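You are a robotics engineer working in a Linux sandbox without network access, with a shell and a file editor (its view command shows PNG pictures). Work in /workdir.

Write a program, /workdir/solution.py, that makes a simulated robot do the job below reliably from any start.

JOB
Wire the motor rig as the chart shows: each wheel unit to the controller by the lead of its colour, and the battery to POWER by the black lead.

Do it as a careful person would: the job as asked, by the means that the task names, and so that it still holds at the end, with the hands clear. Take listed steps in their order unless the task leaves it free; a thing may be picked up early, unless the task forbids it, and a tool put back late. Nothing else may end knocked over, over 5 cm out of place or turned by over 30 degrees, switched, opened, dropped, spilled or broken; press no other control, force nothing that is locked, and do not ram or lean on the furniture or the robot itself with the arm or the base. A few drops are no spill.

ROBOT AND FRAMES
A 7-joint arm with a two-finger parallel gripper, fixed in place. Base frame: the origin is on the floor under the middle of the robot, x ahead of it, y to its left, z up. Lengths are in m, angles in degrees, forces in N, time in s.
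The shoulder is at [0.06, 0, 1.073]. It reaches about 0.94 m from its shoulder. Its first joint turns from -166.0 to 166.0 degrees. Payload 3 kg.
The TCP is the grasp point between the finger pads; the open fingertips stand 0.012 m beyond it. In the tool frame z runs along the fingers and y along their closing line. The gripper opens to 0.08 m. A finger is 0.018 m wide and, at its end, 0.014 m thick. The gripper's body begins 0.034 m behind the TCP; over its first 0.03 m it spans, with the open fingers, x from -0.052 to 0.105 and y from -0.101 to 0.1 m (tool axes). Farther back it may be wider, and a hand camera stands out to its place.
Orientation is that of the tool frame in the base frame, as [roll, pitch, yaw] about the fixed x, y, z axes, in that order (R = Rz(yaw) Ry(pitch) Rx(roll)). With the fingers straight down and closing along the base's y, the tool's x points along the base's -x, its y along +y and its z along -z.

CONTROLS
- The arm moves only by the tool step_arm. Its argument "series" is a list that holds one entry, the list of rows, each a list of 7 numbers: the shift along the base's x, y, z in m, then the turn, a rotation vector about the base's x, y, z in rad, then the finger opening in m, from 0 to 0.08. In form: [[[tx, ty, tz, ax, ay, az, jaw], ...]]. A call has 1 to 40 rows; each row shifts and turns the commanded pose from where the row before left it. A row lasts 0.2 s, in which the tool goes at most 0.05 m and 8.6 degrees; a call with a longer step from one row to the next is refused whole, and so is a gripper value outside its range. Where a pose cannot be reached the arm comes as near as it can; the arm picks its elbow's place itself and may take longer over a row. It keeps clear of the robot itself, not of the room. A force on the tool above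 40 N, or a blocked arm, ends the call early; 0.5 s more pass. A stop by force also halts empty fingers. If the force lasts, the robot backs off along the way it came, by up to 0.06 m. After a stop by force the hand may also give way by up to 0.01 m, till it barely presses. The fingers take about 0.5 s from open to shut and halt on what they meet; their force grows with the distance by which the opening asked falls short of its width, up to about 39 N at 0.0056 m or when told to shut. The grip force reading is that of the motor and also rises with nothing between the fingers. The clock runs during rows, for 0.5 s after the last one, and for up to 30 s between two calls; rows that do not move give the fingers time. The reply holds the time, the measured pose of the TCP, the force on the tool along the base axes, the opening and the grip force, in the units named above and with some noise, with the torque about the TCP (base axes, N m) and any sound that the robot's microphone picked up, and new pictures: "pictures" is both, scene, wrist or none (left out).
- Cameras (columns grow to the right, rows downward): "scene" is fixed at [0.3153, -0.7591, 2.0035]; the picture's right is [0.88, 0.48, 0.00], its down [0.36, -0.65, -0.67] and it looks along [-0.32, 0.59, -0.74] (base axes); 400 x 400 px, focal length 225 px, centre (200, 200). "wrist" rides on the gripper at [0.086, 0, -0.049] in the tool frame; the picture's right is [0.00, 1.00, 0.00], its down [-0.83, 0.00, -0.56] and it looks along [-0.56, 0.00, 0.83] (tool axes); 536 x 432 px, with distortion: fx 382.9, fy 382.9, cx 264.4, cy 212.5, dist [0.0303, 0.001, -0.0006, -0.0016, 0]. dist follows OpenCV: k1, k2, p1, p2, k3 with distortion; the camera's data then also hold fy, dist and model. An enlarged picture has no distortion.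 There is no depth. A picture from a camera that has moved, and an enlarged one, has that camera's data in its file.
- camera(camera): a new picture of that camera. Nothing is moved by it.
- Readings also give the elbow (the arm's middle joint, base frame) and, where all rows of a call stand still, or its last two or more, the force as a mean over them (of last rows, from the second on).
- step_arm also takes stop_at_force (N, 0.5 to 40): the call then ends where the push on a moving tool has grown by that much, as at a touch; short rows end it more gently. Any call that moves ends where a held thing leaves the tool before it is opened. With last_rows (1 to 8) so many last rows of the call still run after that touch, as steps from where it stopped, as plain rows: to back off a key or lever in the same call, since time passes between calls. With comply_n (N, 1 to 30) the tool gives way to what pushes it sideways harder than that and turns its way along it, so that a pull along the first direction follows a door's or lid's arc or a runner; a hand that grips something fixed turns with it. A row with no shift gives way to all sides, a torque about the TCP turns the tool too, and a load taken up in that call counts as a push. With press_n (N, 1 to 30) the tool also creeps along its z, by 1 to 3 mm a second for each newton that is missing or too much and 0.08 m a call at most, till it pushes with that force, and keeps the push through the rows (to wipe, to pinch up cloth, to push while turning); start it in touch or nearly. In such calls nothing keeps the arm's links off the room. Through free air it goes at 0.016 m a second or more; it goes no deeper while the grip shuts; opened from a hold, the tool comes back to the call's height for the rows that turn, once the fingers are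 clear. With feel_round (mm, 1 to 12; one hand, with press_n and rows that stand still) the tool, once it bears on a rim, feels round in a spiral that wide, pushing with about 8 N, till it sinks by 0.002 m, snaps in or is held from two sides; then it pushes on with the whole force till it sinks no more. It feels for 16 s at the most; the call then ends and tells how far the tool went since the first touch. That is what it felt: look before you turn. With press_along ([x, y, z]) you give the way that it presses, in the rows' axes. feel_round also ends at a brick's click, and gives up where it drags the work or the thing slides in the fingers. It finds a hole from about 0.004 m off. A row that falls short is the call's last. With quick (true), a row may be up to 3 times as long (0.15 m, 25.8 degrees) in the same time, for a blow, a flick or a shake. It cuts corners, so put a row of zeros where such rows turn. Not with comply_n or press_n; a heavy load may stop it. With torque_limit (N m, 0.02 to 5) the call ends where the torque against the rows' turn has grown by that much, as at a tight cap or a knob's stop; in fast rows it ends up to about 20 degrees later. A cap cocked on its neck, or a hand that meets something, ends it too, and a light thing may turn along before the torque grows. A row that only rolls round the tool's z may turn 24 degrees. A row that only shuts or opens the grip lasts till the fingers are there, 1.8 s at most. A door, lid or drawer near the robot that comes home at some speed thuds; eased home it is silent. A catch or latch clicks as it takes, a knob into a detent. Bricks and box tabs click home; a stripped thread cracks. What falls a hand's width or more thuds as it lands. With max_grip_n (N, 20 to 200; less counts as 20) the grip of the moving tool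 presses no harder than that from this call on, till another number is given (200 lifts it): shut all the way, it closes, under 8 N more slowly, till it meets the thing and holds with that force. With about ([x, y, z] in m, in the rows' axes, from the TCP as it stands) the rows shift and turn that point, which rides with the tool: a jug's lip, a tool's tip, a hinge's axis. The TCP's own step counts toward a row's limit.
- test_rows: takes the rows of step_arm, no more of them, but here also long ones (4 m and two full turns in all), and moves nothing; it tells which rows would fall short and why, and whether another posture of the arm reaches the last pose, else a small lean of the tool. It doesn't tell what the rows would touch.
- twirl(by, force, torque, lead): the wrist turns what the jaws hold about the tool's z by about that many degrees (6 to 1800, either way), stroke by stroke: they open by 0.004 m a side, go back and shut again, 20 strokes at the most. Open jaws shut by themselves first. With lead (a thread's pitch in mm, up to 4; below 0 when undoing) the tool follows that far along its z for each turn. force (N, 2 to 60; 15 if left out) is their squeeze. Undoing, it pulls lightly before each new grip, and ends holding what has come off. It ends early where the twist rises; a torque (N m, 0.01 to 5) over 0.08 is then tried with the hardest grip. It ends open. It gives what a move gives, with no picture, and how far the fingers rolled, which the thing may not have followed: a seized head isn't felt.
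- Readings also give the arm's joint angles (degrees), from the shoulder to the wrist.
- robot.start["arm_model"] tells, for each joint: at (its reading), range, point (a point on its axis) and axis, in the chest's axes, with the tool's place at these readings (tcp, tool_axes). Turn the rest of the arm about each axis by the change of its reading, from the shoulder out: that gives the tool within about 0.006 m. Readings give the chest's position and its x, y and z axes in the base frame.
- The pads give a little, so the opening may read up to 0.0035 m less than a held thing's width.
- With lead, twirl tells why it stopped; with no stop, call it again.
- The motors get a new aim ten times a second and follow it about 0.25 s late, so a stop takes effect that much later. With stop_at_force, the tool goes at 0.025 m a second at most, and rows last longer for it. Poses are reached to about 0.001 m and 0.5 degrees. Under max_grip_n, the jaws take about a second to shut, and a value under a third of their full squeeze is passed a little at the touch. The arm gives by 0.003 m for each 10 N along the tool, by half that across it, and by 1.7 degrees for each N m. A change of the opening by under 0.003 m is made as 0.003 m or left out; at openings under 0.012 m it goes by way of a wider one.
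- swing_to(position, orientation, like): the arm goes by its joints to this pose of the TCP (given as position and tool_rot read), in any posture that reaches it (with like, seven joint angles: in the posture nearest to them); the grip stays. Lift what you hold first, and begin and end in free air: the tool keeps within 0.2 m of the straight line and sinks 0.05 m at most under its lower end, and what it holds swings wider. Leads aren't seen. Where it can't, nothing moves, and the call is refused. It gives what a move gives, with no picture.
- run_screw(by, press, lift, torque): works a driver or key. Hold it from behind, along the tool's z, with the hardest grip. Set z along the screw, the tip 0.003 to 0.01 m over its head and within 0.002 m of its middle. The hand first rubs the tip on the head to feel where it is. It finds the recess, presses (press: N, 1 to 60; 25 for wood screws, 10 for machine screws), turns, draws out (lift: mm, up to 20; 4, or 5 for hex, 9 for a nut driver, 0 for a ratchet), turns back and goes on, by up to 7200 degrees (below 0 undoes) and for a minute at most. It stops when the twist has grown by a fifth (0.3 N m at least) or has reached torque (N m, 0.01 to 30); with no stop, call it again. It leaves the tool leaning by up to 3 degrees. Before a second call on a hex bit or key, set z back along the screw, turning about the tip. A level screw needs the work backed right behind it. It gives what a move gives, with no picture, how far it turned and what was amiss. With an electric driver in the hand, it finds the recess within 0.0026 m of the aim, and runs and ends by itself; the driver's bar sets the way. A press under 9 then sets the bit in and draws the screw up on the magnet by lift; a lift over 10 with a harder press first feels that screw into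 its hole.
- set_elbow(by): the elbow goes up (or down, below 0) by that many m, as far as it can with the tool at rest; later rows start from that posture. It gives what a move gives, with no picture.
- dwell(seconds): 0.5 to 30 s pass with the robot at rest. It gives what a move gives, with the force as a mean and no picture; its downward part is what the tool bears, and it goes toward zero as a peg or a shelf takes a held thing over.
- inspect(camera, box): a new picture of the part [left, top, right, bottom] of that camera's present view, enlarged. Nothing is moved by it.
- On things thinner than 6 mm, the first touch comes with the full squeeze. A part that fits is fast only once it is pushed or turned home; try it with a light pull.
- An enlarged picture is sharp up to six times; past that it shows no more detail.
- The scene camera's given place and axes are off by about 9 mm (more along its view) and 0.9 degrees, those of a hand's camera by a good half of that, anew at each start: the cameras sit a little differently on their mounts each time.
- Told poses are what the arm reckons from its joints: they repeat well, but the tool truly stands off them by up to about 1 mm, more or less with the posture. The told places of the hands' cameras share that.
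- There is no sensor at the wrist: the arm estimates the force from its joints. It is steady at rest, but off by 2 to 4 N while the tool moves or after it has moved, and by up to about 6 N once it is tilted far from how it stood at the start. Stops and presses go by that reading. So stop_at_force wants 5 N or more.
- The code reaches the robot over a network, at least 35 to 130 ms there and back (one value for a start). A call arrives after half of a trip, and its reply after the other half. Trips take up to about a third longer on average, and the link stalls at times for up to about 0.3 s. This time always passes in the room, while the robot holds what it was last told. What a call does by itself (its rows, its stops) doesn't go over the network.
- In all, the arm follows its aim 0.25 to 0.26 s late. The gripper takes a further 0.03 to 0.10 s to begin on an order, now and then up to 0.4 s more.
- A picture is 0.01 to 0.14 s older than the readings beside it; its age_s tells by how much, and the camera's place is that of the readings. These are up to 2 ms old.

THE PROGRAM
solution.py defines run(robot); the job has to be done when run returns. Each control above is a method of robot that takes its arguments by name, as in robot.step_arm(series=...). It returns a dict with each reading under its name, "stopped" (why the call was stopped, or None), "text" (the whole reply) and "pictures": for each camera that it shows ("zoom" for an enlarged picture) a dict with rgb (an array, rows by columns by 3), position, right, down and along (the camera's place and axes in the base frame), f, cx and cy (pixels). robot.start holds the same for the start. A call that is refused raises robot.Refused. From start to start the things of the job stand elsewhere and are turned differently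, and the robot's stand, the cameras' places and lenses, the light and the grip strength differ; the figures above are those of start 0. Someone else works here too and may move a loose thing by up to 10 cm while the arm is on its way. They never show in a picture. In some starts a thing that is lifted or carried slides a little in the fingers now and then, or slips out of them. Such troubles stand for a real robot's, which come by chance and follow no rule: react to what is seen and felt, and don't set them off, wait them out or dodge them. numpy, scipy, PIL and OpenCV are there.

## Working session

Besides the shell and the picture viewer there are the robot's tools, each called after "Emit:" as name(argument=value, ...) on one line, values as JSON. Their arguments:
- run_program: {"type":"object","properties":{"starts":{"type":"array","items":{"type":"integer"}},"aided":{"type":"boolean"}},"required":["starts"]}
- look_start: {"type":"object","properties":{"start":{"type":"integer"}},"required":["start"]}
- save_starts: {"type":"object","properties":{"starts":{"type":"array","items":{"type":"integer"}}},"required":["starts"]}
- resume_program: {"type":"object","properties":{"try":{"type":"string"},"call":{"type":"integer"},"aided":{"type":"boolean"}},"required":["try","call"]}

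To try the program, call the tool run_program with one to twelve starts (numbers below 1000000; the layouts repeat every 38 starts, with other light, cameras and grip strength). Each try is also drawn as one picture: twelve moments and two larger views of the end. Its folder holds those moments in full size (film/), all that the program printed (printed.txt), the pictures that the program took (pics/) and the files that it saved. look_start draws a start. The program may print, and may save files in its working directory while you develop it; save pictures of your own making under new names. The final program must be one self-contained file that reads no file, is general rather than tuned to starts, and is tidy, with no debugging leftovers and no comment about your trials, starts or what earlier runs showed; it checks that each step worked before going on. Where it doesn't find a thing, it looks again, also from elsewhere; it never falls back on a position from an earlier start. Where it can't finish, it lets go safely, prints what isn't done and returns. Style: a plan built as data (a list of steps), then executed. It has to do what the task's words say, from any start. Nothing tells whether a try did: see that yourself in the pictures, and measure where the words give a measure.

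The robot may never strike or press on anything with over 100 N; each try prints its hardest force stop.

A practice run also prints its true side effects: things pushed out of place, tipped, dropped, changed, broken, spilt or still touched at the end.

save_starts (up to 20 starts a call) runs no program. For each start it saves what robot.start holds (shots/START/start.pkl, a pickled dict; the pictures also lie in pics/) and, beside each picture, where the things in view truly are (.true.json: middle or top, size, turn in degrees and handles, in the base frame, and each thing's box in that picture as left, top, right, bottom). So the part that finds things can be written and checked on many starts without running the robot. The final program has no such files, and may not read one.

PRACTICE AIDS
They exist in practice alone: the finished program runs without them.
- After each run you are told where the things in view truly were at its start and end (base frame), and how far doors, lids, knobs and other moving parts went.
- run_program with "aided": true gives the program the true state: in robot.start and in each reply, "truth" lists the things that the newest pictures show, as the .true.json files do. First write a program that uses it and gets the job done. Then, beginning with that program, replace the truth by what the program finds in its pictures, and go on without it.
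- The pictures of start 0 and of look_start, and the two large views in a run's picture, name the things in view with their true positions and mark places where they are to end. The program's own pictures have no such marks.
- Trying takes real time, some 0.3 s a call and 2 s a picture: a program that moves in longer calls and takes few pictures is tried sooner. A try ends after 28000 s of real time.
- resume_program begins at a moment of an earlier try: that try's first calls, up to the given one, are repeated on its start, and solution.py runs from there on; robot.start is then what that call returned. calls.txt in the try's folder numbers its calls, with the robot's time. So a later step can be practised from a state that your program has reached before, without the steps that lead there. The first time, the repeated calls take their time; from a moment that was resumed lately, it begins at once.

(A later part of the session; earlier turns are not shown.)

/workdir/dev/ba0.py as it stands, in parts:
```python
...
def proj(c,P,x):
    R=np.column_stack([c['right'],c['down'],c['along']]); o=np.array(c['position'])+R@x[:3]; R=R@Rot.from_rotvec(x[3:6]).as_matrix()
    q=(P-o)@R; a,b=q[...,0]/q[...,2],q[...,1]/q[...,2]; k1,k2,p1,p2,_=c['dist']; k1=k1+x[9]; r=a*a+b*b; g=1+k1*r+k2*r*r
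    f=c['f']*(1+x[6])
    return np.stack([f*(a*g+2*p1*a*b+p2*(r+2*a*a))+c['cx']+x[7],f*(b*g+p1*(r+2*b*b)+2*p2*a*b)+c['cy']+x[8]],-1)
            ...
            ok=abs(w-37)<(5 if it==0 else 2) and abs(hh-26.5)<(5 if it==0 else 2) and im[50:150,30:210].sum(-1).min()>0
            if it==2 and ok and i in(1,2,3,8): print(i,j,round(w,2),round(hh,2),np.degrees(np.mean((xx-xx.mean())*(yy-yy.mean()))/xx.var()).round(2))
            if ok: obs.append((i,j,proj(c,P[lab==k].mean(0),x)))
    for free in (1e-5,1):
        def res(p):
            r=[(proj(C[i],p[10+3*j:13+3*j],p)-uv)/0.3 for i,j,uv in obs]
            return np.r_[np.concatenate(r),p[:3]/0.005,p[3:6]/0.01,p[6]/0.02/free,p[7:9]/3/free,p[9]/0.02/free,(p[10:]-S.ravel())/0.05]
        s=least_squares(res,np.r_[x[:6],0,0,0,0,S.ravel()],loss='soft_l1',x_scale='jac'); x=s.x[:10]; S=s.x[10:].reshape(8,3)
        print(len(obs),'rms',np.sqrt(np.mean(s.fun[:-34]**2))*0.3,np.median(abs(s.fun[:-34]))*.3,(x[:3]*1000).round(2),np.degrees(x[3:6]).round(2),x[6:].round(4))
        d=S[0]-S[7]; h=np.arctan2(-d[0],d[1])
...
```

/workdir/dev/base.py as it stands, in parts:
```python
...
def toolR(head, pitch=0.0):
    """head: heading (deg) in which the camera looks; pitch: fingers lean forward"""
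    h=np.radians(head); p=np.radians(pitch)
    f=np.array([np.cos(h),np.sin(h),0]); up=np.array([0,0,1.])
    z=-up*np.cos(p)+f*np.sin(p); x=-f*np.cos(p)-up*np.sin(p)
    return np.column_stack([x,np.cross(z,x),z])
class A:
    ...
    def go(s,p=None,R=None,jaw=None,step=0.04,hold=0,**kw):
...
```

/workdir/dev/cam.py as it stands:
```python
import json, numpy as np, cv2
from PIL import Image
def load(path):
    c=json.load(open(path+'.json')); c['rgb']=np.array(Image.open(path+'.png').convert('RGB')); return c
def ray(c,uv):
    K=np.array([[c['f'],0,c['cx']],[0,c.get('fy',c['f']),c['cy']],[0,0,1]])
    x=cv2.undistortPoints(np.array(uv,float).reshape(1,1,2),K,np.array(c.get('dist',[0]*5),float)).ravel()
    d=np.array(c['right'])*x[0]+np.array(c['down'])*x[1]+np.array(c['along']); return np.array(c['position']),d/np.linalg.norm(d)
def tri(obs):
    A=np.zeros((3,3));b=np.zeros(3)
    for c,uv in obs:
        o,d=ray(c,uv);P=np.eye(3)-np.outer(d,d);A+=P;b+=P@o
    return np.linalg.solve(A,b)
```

View /workdir/pics/m.png

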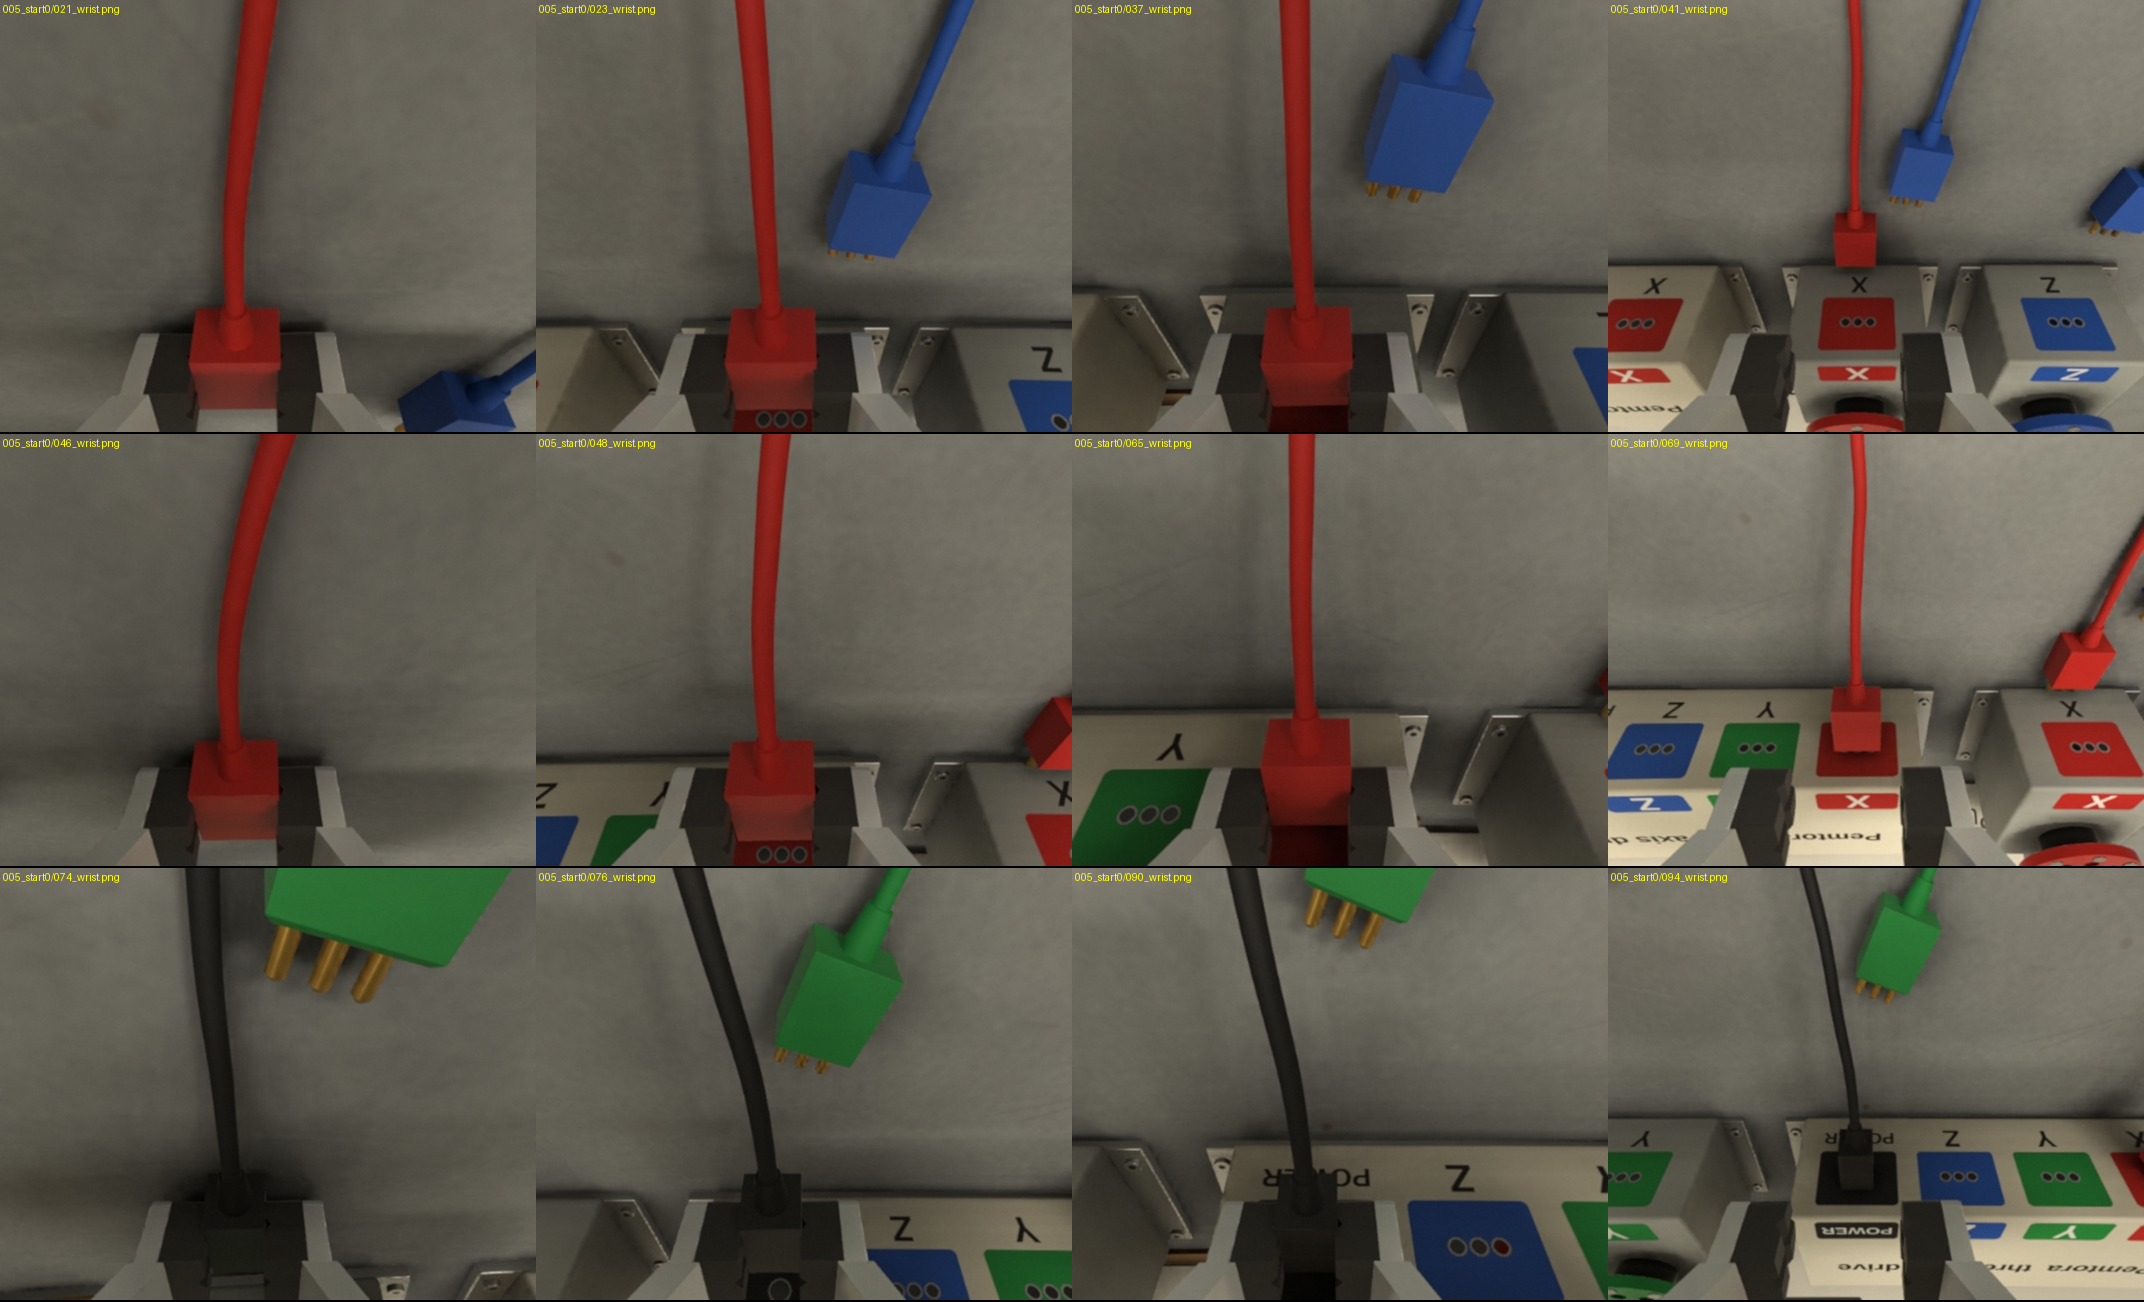

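```bash
cd /workdir; d=$(ls -d runs/* | tail -1); tail -n +63 $d/printed.txt | sed 's/: the force on.*//' | grep -av '^chest\|^elbow\|^joint\|^torque\|^gr\|^tool\|^pos\|^time\|^cont' | cut -c1-200 | head -28
```

```text
near [-12.9  -0.3   1.8] [-179.9, 10.0, -134.7] F [ 1.3  1.  -0.2] w 0.0191 38.9 t 61.4  
  push [-9.5  0.3  1.6] [-179.9, 10.0, -134.7] F [-0.8  1.  -1.7] w 0.0191 39.6 t 63.3 stopped in row 7
near [-12.4  -0.1   0.1] [-179.9, 10.0, -135.2] F [-0.5  1.2  0.5] w 0.0191 38.7 t 64.5  
  push [-9.7 -0.2 -0.5] [-179.9, 10.0, -135.2] F [-1.3 -0.1  0. ] w 0.0191 38.8 t 66.1 stopped in row 5
near [-12.7   0.3  -0.5] [-179.9, 10.0, -135.2] F [ 0.5  0.8 -0.5] w 0.0191 38.8 t 67.3  
  push [-9.6 -0.1  0. ] [-179.9, 10.0, -135.2] F [-1.3  0.9  0.3] w 0.0191 39.0 t 69.0 stopped in row 6
  home [-1.5  0.2  0.4] [-179.9, 9.6, -135.2] F [-15.7  -0.1   6.4] w 0.0191 39.2 t 72.0  
    [([0.417, 0.692, 0.747], 44.0, 90), ([0.494, 0.62, 0.778], 45.0, 96)]
  open [-1.5  0.2 -0.1] [-179.9, 9.6, -135.2] F [0.5 1.3 0. ] w 0.0281 0.0 t 73.8  
    [([0.417, 0.692, 0.747], 44.0, 90), ([0.494, 0.62, 0.778], 45.0, 96)]
above [-0.7 -0.7 29.7] [-179.9, 10.1, -144.1] F [-0.8 -0.1  1.3] w 0.0403 0.1 t 79.5  
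at [ 0.8  0.3 -0.1] [-179.9, 10.1, -144.1] F [0.4 0.9 0.1] w 0.0403 0.0 t 80.6  
shut [ 0.8  0.3 -0.1] [-179.9, 10.1, -144.1] F [0.4 1.2 0.1] w 0.0132 38.5 t 82.0  
    [([0.648, 0.423, 0.747], 36.0, 90)]
lift [-0.3 -0.  40.2] [-179.9, 10.2, -144.1] F [0.4 1.4 0.1] w 0.0132 39.1 t 83.4  
    [([0.648, 0.422, 0.788], 36.0, 90), ([0.707, 0.342, 0.747], 36.0, 90)]
pre [-35.1   0.3   0. ] [-179.9, 9.7, -134.8] F [-1.   1.  -0.8] w 0.0132 39.0 t 85.6  
    [([0.57, 0.501, 0.78], 46.0, 90)]
near [-13.7  -4.1  -0.2] [179.7, 10.3, -134.8] F [-0.   0.4 -0.7] w 0.0132 39.0 t 86.8  
  push [-8.5 -3.8 -0.3] [179.7, 10.1, -134.8] F [-0.9  1.3  0.4] w 0.0132 39.0 t 88.8 stopped in row 8
near [-13.3  -3.4   0.9] [-179.8, 10.0, -135.2] F [0.8 0.7 0.1] w 0.0132 38.9 t 90.0  
  push [-8.5 -3.1  0.1] [-179.8, 10.0, -135.2] F [-0.4  0.4 -0.2] w 0.0132 38.4 t 92.1 stopped in row 7
near [-12.9  -2.    0.5] [-179.8, 10.0, -135.2] F [0.4 0.2 0.6] w 0.0132 38.5 t 93.2  
  push [-8.1 -0.  -0.2] [-179.8, 10.0, -135.1] F [-0.5  3.2 -0.3] w 0.0132 39.3 t 95.4 stopped in row 8
near [-12.9  -3.    1. ] [179.7, 10.1, -135.2] F [ 0.6  0.8 -0.3] w 0.0132 39.0 t 96.5  
  push [-8.5 -3.   0.1] [179.7, 10.1, -135.2] F [-0.6  1.2  0.8] w 0.0132 38.6 t 98.7 stopped in row 8
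near [-12.7  -0.6   0.8] [-179.8, 10.0, -134.6] F [0.7 1.3 0.8] w 0.0132 38.9 t 99.8  
  push [-6.8 -0.4 -0.3] [-179.8, 9.9, -134.6] F [-1.8  1.3  1. ] w 0.0132 39.6 t 102.4 stopped in row 10
```

```bash
cd /workdir/dev; sed -i 's#(p\[10:\]-S.ravel())/0.05\]#(p[10:]-S.ravel())/0.05,(p[12::3]-0.7802)/0.0002]#; s/s.fun\[:-34\]/s.fun[:-42]/g; s/for free in (1e-5,1)/for free in (1e-5,)/; s/if it==2 and ok and i in(1,2,3,8)/if 0/' ba0.py; cat >> ba0.py <<'EOF'
# finger side faces rectified on the plane x=+0.009 of the tool
a=np.radians(34.22); Rm=np.column_stack([[0,1,0],[-np.cos(a),0,-np.sin(a)],[-np.sin(a),0,np.cos(a)]]); tm=np.array([0.086,0,-0.0494])
out=[]
for n,w in (('031_wrist',0.0502),('033_wrist',0.03),('035_zoom',0.0201)):
    c=load('../runs/004_start0/pics/'+n)
    R=Rot.from_euler('xyz',[179.8,10.2,-115.2],degrees=True).as_matrix(); print(R.T@(np.array(c['position'])-[0.0601,0.7794,0.8]),R.T@c['along'],c['f'],c['cx'],c['cy'])
    c.update(position=tm,right=Rm[:,0],down=Rm[:,1],along=Rm[:,2]); c.setdefault('dist',[0]*5)
    row=[]
    for s in (-1,1):
        y,z=np.meshgrid(np.arange(-40,200)/1e4,np.arange(160,-120,-1)/1e4)
        m=proj(c,np.stack([y*0+0.009,s*(w/2+y),z],-1),x).astype(np.float32); im=cv2.remap(c['rgb'],m[...,0],m[...,1],cv2.INTER_CUBIC); row.append(im)
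        g=ndi.gaussian_filter(im.mean(-1),1.5); gz,gy=np.gradient(g)
        print(n,s,'tip z',[z[np.argmin(gz[:80,k-5:k+5].mean(1)),0] for k in (70,90,110)],'y',[(z[k,0],y[0,100+np.argmax(gy[k-5:k+5,100:165].mean(0))]) for k in (55,120,190)])
    out.append(np.hstack(row))
Image.fromarray(np.hstack(out)).save('../pics/m.png')
EOF
python3 ba0.py | sed 's/np.float64//g'
```

```text
35 rms 0.39013192145482073 0.1109450675017456 [ 7.    1.16 -2.27] [0.09 0.11 0.24] [-0. -0. -0.  0.]
34 rms 0.1646863280062048 0.08435941621391407 [ 7.08  0.96 -2.51] [0.04 0.09 0.24] [-0. -0. -0.  0.]
34 rms 0.15965580723583647 0.07769624803577813 [ 7.1   1.01 -2.51] [0.04 0.08 0.24] [-0. -0. -0.  0.]
45.05966696395232
[[ 0.3611  0.7803  0.7802  0.8074  0.2955  0.7802]
 [ 0.432   0.7097  0.7802  0.8075  0.1955  0.7802]
 [ 0.507   0.6345  0.7803  0.8073  0.0893  0.7803]
 [ 0.5397  0.6019  0.7803  0.8073  0.0432  0.7803]
 [ 0.5722  0.5694  0.7802  0.8072 -0.0028  0.7802]
 [ 0.6047  0.5368  0.7803  0.8071 -0.0488  0.7803]
 [ 0.6799  0.4621  0.7802  0.8073 -0.1549  0.7802]
 [ 0.7579  0.3844  0.7802  0.8074 -0.265   0.7802]]
[ 0.08541193 -0.00007552 -0.04950815] [-0.56298928 -0.00217512  0.82655753] 382.9 264.4 212.5
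031_wrist -1 tip z [(0.0094), (0.0094), (0.0095)] y [((0.0105), (0.0083)), ((0.004), (0.0091)), ((-0.003), (0.0091))]
031_wrist 1 tip z [(0.0095), (0.0096), (0.0096)] y [((0.0105), (0.0089)), ((0.004), (0.0098)), ((-0.003), (0.0098))]
[ 0.08541193 -0.00007552 -0.04950815] [-0.56298928 -0.00217512  0.82655753] 382.9 264.4 212.5
033_wrist -1 tip z [(0.0094), (0.0094), (0.0095)] y [((0.0105), (0.0117)), ((0.004), (0.0091)), ((-0.003), (0.0091))]
033_wrist 1 tip z [(0.0095), (0.0096), (0.0096)] y [((0.0105), (0.0103)), ((0.004), (0.0099)), ((-0.003), (0.0098))]
[ 0.08541193 -0.00007552 -0.04950815] [-0.56300698 -0.00217478  0.82645911] 859.4 321.7 -58.7
035_zoom -1 tip z [(0.0093), (0.0094), (0.0095)] y [((0.0105), (0.0084)), ((0.004), (0.009)), ((-0.003), (0.009))]
035_zoom 1 tip z [(0.0095), (0.0095), (0.0096)] y [((0.0105), (0.0079)), ((0.004), (0.0098)), ((-0.003), (0.0098))]
```

View /workdir/pics/m.png

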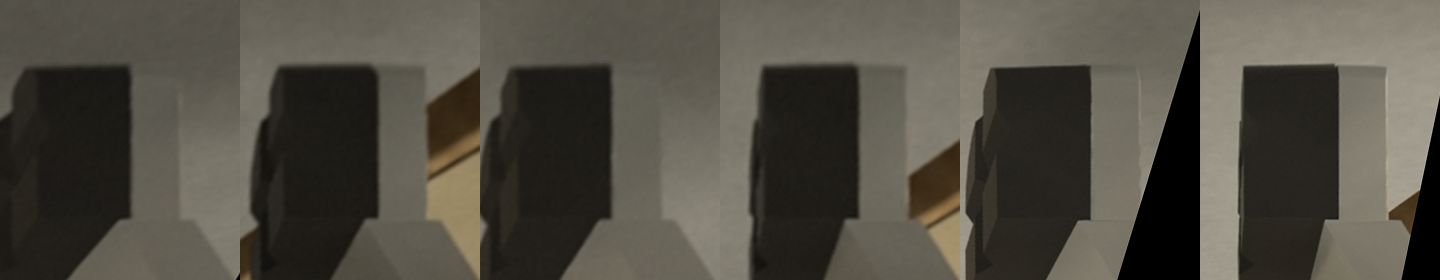

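```bash
cd /workdir; cat dev/base.py > solution.py; cat >> solution.py <<'EOF'
def run(robot):
    a=A(robot)
    def rel(d,n=1,hold=0,**kw):
        a.r=robot.step_arm(series=[[[*map(float,d/n),0,0,0,a.jaw]]*n+[[0,0,0,0,0,0,a.jaw]]*hold],**kw)
    an=np.radians(34.22); Rm=np.column_stack([[0,1,0],[-np.cos(an),0,-np.sin(an)],[-np.sin(an),0,np.cos(an)]]); tm=np.array([0.086,0,-0.0494])
    def show(tag,e):
        r=a.r; s=''
        if r['pictures']:
            w=r['pictures']['wrist']; R=np.column_stack([w['right'],w['down'],w['along']])@Rm.T
            s='cam',(M@(w['position']-R@tm-e)*1000).round(2).tolist(),Rot.from_matrix(R).as_euler('xyz',degrees=True).round(2).tolist()
        print(tag,(M@(a.p-e)*1000).round(2),r['tool_rot'],(M@r['contact_force']).round(1),r['time_s'],*s)
    for s in (0.275,-0.069):
        e=c+s*l-0.04*f+0.008*Z
        a.go(e-0.03*f+0.08*Z,toolR(45,10),jaw=0.02)
        a.go(e-0.03*f,toolR(45,10),hold=2,pictures='wrist'); show('go',e)
        for k in range(2): a.r=robot.camera(camera='wrist'); show('cam',e)
        for k in range(5): rel(0.002*f,2,pictures='wrist'); show('2mm',e)
        for k in range(4): rel(0.002*f,2,stop_at_force=10); show('2mm stop',e)
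        for k in range(4): rel(0.001*f,1,hold=3); show('1mm hold',e)
        for k in range(2): rel(0.004*f,1); show('4mm',e)
        rel(0.1*Z,3)
EOF
```

```text
(no output)
```

Emit:
run_program(starts=[0], aided=true)

```text
start 0: the program crashed; ended at 4 s after 3 calls; force stops 0; side effects: none; picture: runs/006_start0/film.png
truly, at the start (base frame, m): red motor lead middle [0.341, 0.488, 0.743]; red motor plug middle [0.393, 0.608, 0.747], turned -38.0 degrees; red motor plug middle [0.465, 0.543, 0.747], turned -48.0 degrees; green motor lead middle [0.43, 0.39, 0.743]; green motor plug middle [0.528, 0.48, 0.747], turned -66.0 degrees; green motor plug middle [0.564, 0.387, 0.747], turned -70.0 degrees; blue motor lead middle [0.233, 0.652, 0.743]; blue motor plug middle [0.31, 0.762, 0.747], turned -57.0 degrees; blue motor plug middle [0.364, 0.679, 0.747], turned -57.0 degrees; black power lead middle [0.578, 0.309, 0.743]; black power plug middle [0.648, 0.423, 0.747], turned -54.0 degrees; black power plug middle [0.707, 0.342, 0.747], turned -54.0 degrees
truly, at the end (base frame, m): red motor lead middle [0.341, 0.488, 0.743]; green motor lead middle [0.43, 0.39, 0.743]; blue motor lead middle [0.233, 0.652, 0.743]; blue motor plug middle [0.31, 0.762, 0.747], turned -57.0 degrees; blue motor plug middle [0.364, 0.679, 0.747], turned -57.0 degrees; black power lead middle [0.578, 0.309, 0.743]; wiring chart middle [0.719, 0.703, 0.873], turned -46.0 degrees
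go [-29.79  -1.    -0.4 ] [-179.9, 10.0, -135.1] [ 0.2 -1.2  0.7] 4.1 cam [-28.94, -1.0, -0.42] [-179.8, 10.0, -135.12]
Traceback (most recent call last):
  File "solution.py", line 47, in run
    for k in range(2): a.r=robot.camera(camera='wrist'); show('cam',e)
                                                         ~~~~^^^^^^^^^
  File "solution.py", line 42, in show
    print(tag,(M@(a.p-e)*1000).round(2),r['tool_rot'],(M@r['contact_force']).round(1),r['time_s'],*s)
                  ^^^
  File "solution.py", line 14, in p
    def p(s): return np.array(s.r['position'])
                              ~~~^^^^^^^^^^^^
KeyError: 'position'
```

```bash
cd /workdir; d=$(ls -d runs/* | tail -1); head -22 $d/printed.txt
```

```text
go [-29.79  -1.    -0.4 ] [-179.9, 10.0, -135.1] [ 0.2 -1.2  0.7] 4.1 cam [-28.94, -1.0, -0.42] [-179.8, 10.0, -135.12]
Traceback (most recent call last):
  File "solution.py", line 47, in run
    for k in range(2): a.r=robot.camera(camera='wrist'); show('cam',e)
                                                         ~~~~^^^^^^^^^
  File "solution.py", line 42, in show
    print(tag,(M@(a.p-e)*1000).round(2),r['tool_rot'],(M@r['contact_force']).round(1),r['time_s'],*s)
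                  ^^^
  File "solution.py", line 14, in p
    def p(s): return np.array(s.r['position'])
                              ~~~^^^^^^^^^^^^
KeyError: 'position'
```

```bash
cd /workdir; sed -i "s/for k in range(2): a.r=robot.camera(camera='wrist'); show('cam',e)/for k in range(2): a.r=robot.dwell(seconds=0.5); a.r.update(robot.camera(camera='wrist')); show('cam',e)/; s/if r\['pictures'\]:/if r.get('pictures'):/" solution.py
```

```text
(no output)
```

Emit:
run_program(starts=[0], aided=true)

```text
start 0: the program ran to its end; ended at 47 s after 44 calls; force stops 0; side effects: none; picture: runs/007_start0/film.png
truly, at the start (base frame, m): red motor lead middle [0.341, 0.488, 0.743]; red motor plug middle [0.393, 0.608, 0.747], turned -38.0 degrees; red motor plug middle [0.465, 0.543, 0.747], turned -48.0 degrees; green motor lead middle [0.43, 0.39, 0.743]; green motor plug middle [0.528, 0.48, 0.747], turned -66.0 degrees; green motor plug middle [0.564, 0.387, 0.747], turned -70.0 degrees; blue motor lead middle [0.233, 0.652, 0.743]; blue motor plug middle [0.31, 0.762, 0.747], turned -57.0 degrees; blue motor plug middle [0.364, 0.679, 0.747], turned -57.0 degrees; black power lead middle [0.578, 0.309, 0.743]; black power plug middle [0.648, 0.423, 0.747], turned -54.0 degrees; black power plug middle [0.707, 0.342, 0.747], turned -54.0 degrees
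truly, at the end (base frame, m): red motor lead middle [0.341, 0.488, 0.743]; red motor plug middle [0.465, 0.543, 0.747], turned -48.0 degrees; green motor lead middle [0.43, 0.39, 0.743]; green motor plug middle [0.528, 0.48, 0.747], turned -66.0 degrees; black power lead middle [0.578, 0.309, 0.743]; black power plug middle [0.648, 0.423, 0.747], turned -54.0 degrees; wiring chart middle [0.719, 0.703, 0.873], turned -46.0 degrees
[-179.9, 10.0, -135.1] [-0.6  0.6 -0.7] 11.5 cam [-19.9, -0.69, -0.16] [-179.8, 9.97, -135.1]
2mm stop [-17.63  -0.43   0.2 ] [-179.9, 10.0, -135.1] [0.1 1.6 0.6] 12.4
2mm stop [-16.14  -0.93  -1.2 ] [-179.9, 9.9, -135.1] [-0.4  1.3  0. ] 13.4
2mm stop [-14.24  -1.    -0.1 ] [-179.9, 9.9, -135.1] [-0.8  1.1  0.6] 14.4
2mm stop [-12.11  -0.43   0.1 ] [-179.9, 9.9, -135.1] [0.6 0.6 0.8] 15.3
1mm hold [-10.98  -0.71  -0.2 ] [-179.9, 10.0, -135.1] [ 0.1  1.1 -0.4] 16.7
1mm hold [-9.64 -0.08  0.  ] [-179.9, 10.0, -135.1] [-0.4  0.7 -1. ] 18.1
1mm hold [-8.86 -0.57  0.  ] [-179.9, 10.0, -135.1] [-0.8 -0.6 -0.6] 19.4
1mm hold [-8.79 -0.5   0.1 ] [-179.9, 10.0, -135.1] [-0.8 -0.6 -0.5] 20.8
4mm [-4.41 -0.08 -0.7 ] [-179.9, 9.9, -135.1] [-0.   1.1 -0.5] 21.6
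4mm [-0.31 -0.22 -0.1 ] [-179.9, 9.9, -135.1] [-0.6  1.4  0.4] 22.4
go [-29.93  -1.07  -0.4 ] [179.9, 10.0, -135.1] [0.1 0.7 0.1] 27.6 cam [-29.26, -0.93, -0.04] [179.99, 10.05, -135.18]
cam [-29.93  -1.07  -0.3 ] [179.9, 10.0, -135.1] [0.3 0.7 0. ] 28.7 cam [-29.26, -0.79, 0.06] [179.99, 10.05, -135.18]
cam [-29.93  -1.07  -0.3 ] [179.9, 10.0, -135.1] [0.2 0.6 0.2] 29.9 cam [-29.26, -0.78, 0.05] [179.98, 10.04, -135.18]
2mm [-27.6   -0.44  -0.3 ] [179.9, 10.0, -135.1] [0.1 0.6 1.2] 30.9 cam [-27.01, -0.51, -0.27] [179.99, 10.03, -135.18]
2mm [-25.9  -1.   -0.1] [179.9, 10.0, -135.1] [ 0.1  0.3 -0.4] 31.9 cam [-25.52, -0.98, 0.35] [179.99, 10.04, -135.17]
2mm [-23.29  -0.51  -0.1 ] [179.9, 10.0, -135.1] [0.1 0.6 0.3] 32.9 cam [-22.91, -0.48, 0.15] [179.99, 10.04, -135.16]
2mm [-21.87  -1.22   0.3 ] [179.9, 10.0, -135.1] [-0.   1.   0.5] 33.9 cam [-21.42, -0.86, 0.26] [179.99, 10.04, -135.17]
2mm [-19.54  -0.44  -0.1 ] [179.9, 10.0, -135.1] [0.6 0.3 1. ] 34.9 cam [-19.38, -0.39, 0.21] [180.0, 10.02, -135.19]
2mm stop [-17.7   -1.14  -0.3 ] [179.9, 10.0, -135.1] [-0.6  1.3  0.8] 35.8
2mm stop [-15.79  -1.22   0.2 ] [179.9, 10.0, -135.1] [-0.8 -0.7 -0.4] 36.8
2mm stop [-13.67  -0.79  -0.1 ] [179.9, 10.0, -135.1] [0. 0. 1.] 37.8
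2mm stop [-11.97  -1.07   0.3 ] [179.9, 10.0, -135.1] [ 0.1  0.5 -0.4] 38.8
1mm hold [-11.19  -1.57   0.2 ] [179.9, 10.0, -135.1] [ 0.4  0.2 -0.6] 40.1
1mm hold [-9.71 -0.65  0.2 ] [179.9, 10.0, -135.1] [0.6 0.8 0.2] 41.5
1mm hold [-8.72 -1.07  0.  ] [179.9, 10.0, -135.1] [1.2 0.8 0.2] 43.0
1mm hold [-7.94 -1.29  0.3 ] [179.9, 10.0, -135.1] [0.8 0.9 0.1] 44.4
4mm [-3.63 -0.79  0.1 ] [179.9, 10.0, -135.1] [-0.2  0.9 -0.3] 45.2
4mm [ 0.4 -1.  -0.1] [179.9, 10.0, -135.1] [-0.2  0.9 -0.4] 46.0
```

```bash
cd /workdir; d=$(ls -d runs/* | tail -1); head -20 $d/printed.txt
```

```text
go [-29.79  -1.    -0.4 ] [-179.9, 10.0, -135.1] [ 0.2 -1.2  0.7] 4.1 cam [-28.94, -1.0, -0.42] [-179.8, 10.0, -135.12]
cam [-29.79  -0.85  -0.2 ] [-179.9, 10.0, -135.1] [ 0.3 -1.3  0.8] 5.2 cam [-29.01, -0.93, -0.22] [-179.81, 10.0, -135.12]
cam [-29.79  -0.85  -0.3 ] [-179.9, 10.0, -135.1] [ 0.2 -1.2  0.7] 6.3 cam [-29.01, -0.93, -0.32] [-179.81, 10.0, -135.12]
2mm [-28.24  -0.15  -0.1 ] [-179.9, 10.0, -135.1] [-0.4 -0.8  0.3] 7.4 cam [-27.73, -0.24, -0.01] [-179.81, 10.0, -135.12]
2mm [-26.19  -0.64  -0.2 ] [-179.9, 10.0, -135.1] [-0.7  1.  -0.1] 8.4 cam [-25.84, -0.7, 0.05] [-179.82, 9.98, -135.12]
2mm [-23.64  -0.36  -0.3 ] [-179.9, 10.0, -135.1] [-1.3  0.2 -0.5] 9.4 cam [-23.01, -0.57, -0.16] [-179.82, 9.97, -135.12]
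2mm [-22.08  -0.78  -0.2 ] [-179.9, 10.0, -135.1] [-1.  -0.1 -0.4] 10.5 cam [-21.59, -0.7, -0.05] [-179.8, 9.98, -135.11]
2mm [-20.6   -0.71  -0.2 ] [-179.9, 10.0, -135.1] [-0.6  0.6 -0.7] 11.5 cam [-19.9, -0.69, -0.16] [-179.8, 9.97, -135.1]
2mm stop [-17.63  -0.43   0.2 ] [-179.9, 10.0, -135.1] [0.1 1.6 0.6] 12.4
2mm stop [-16.14  -0.93  -1.2 ] [-179.9, 9.9, -135.1] [-0.4  1.3  0. ] 13.4
2mm stop [-14.24  -1.    -0.1 ] [-179.9, 9.9, -135.1] [-0.8  1.1  0.6] 14.4
2mm stop [-12.11  -0.43   0.1 ] [-179.9, 9.9, -135.1] [0.6 0.6 0.8] 15.3
1mm hold [-10.98  -0.71  -0.2 ] [-179.9, 10.0, -135.1] [ 0.1  1.1 -0.4] 16.7
1mm hold [-9.64 -0.08  0.  ] [-179.9, 10.0, -135.1] [-0.4  0.7 -1. ] 18.1
1mm hold [-8.86 -0.57  0.  ] [-179.9, 10.0, -135.1] [-0.8 -0.6 -0.6] 19.4
1mm hold [-8.79 -0.5   0.1 ] [-179.9, 10.0, -135.1] [-0.8 -0.6 -0.5] 20.8
4mm [-4.41 -0.08 -0.7 ] [-179.9, 9.9, -135.1] [-0.   1.1 -0.5] 21.6
4mm [-0.31 -0.22 -0.1 ] [-179.9, 9.9, -135.1] [-0.6  1.4  0.4] 22.4
go [-29.93  -1.07  -0.4 ] [179.9, 10.0, -135.1] [0.1 0.7 0.1] 27.6 cam [-29.26, -0.93, -0.04] [179.99, 10.05, -135.18]
cam [-29.93  -1.07  -0.3 ] [179.9, 10.0, -135.1] [0.3 0.7 0. ] 28.7 cam [-29.26, -0.79, 0.06] [179.99, 10.05, -135.18]
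```

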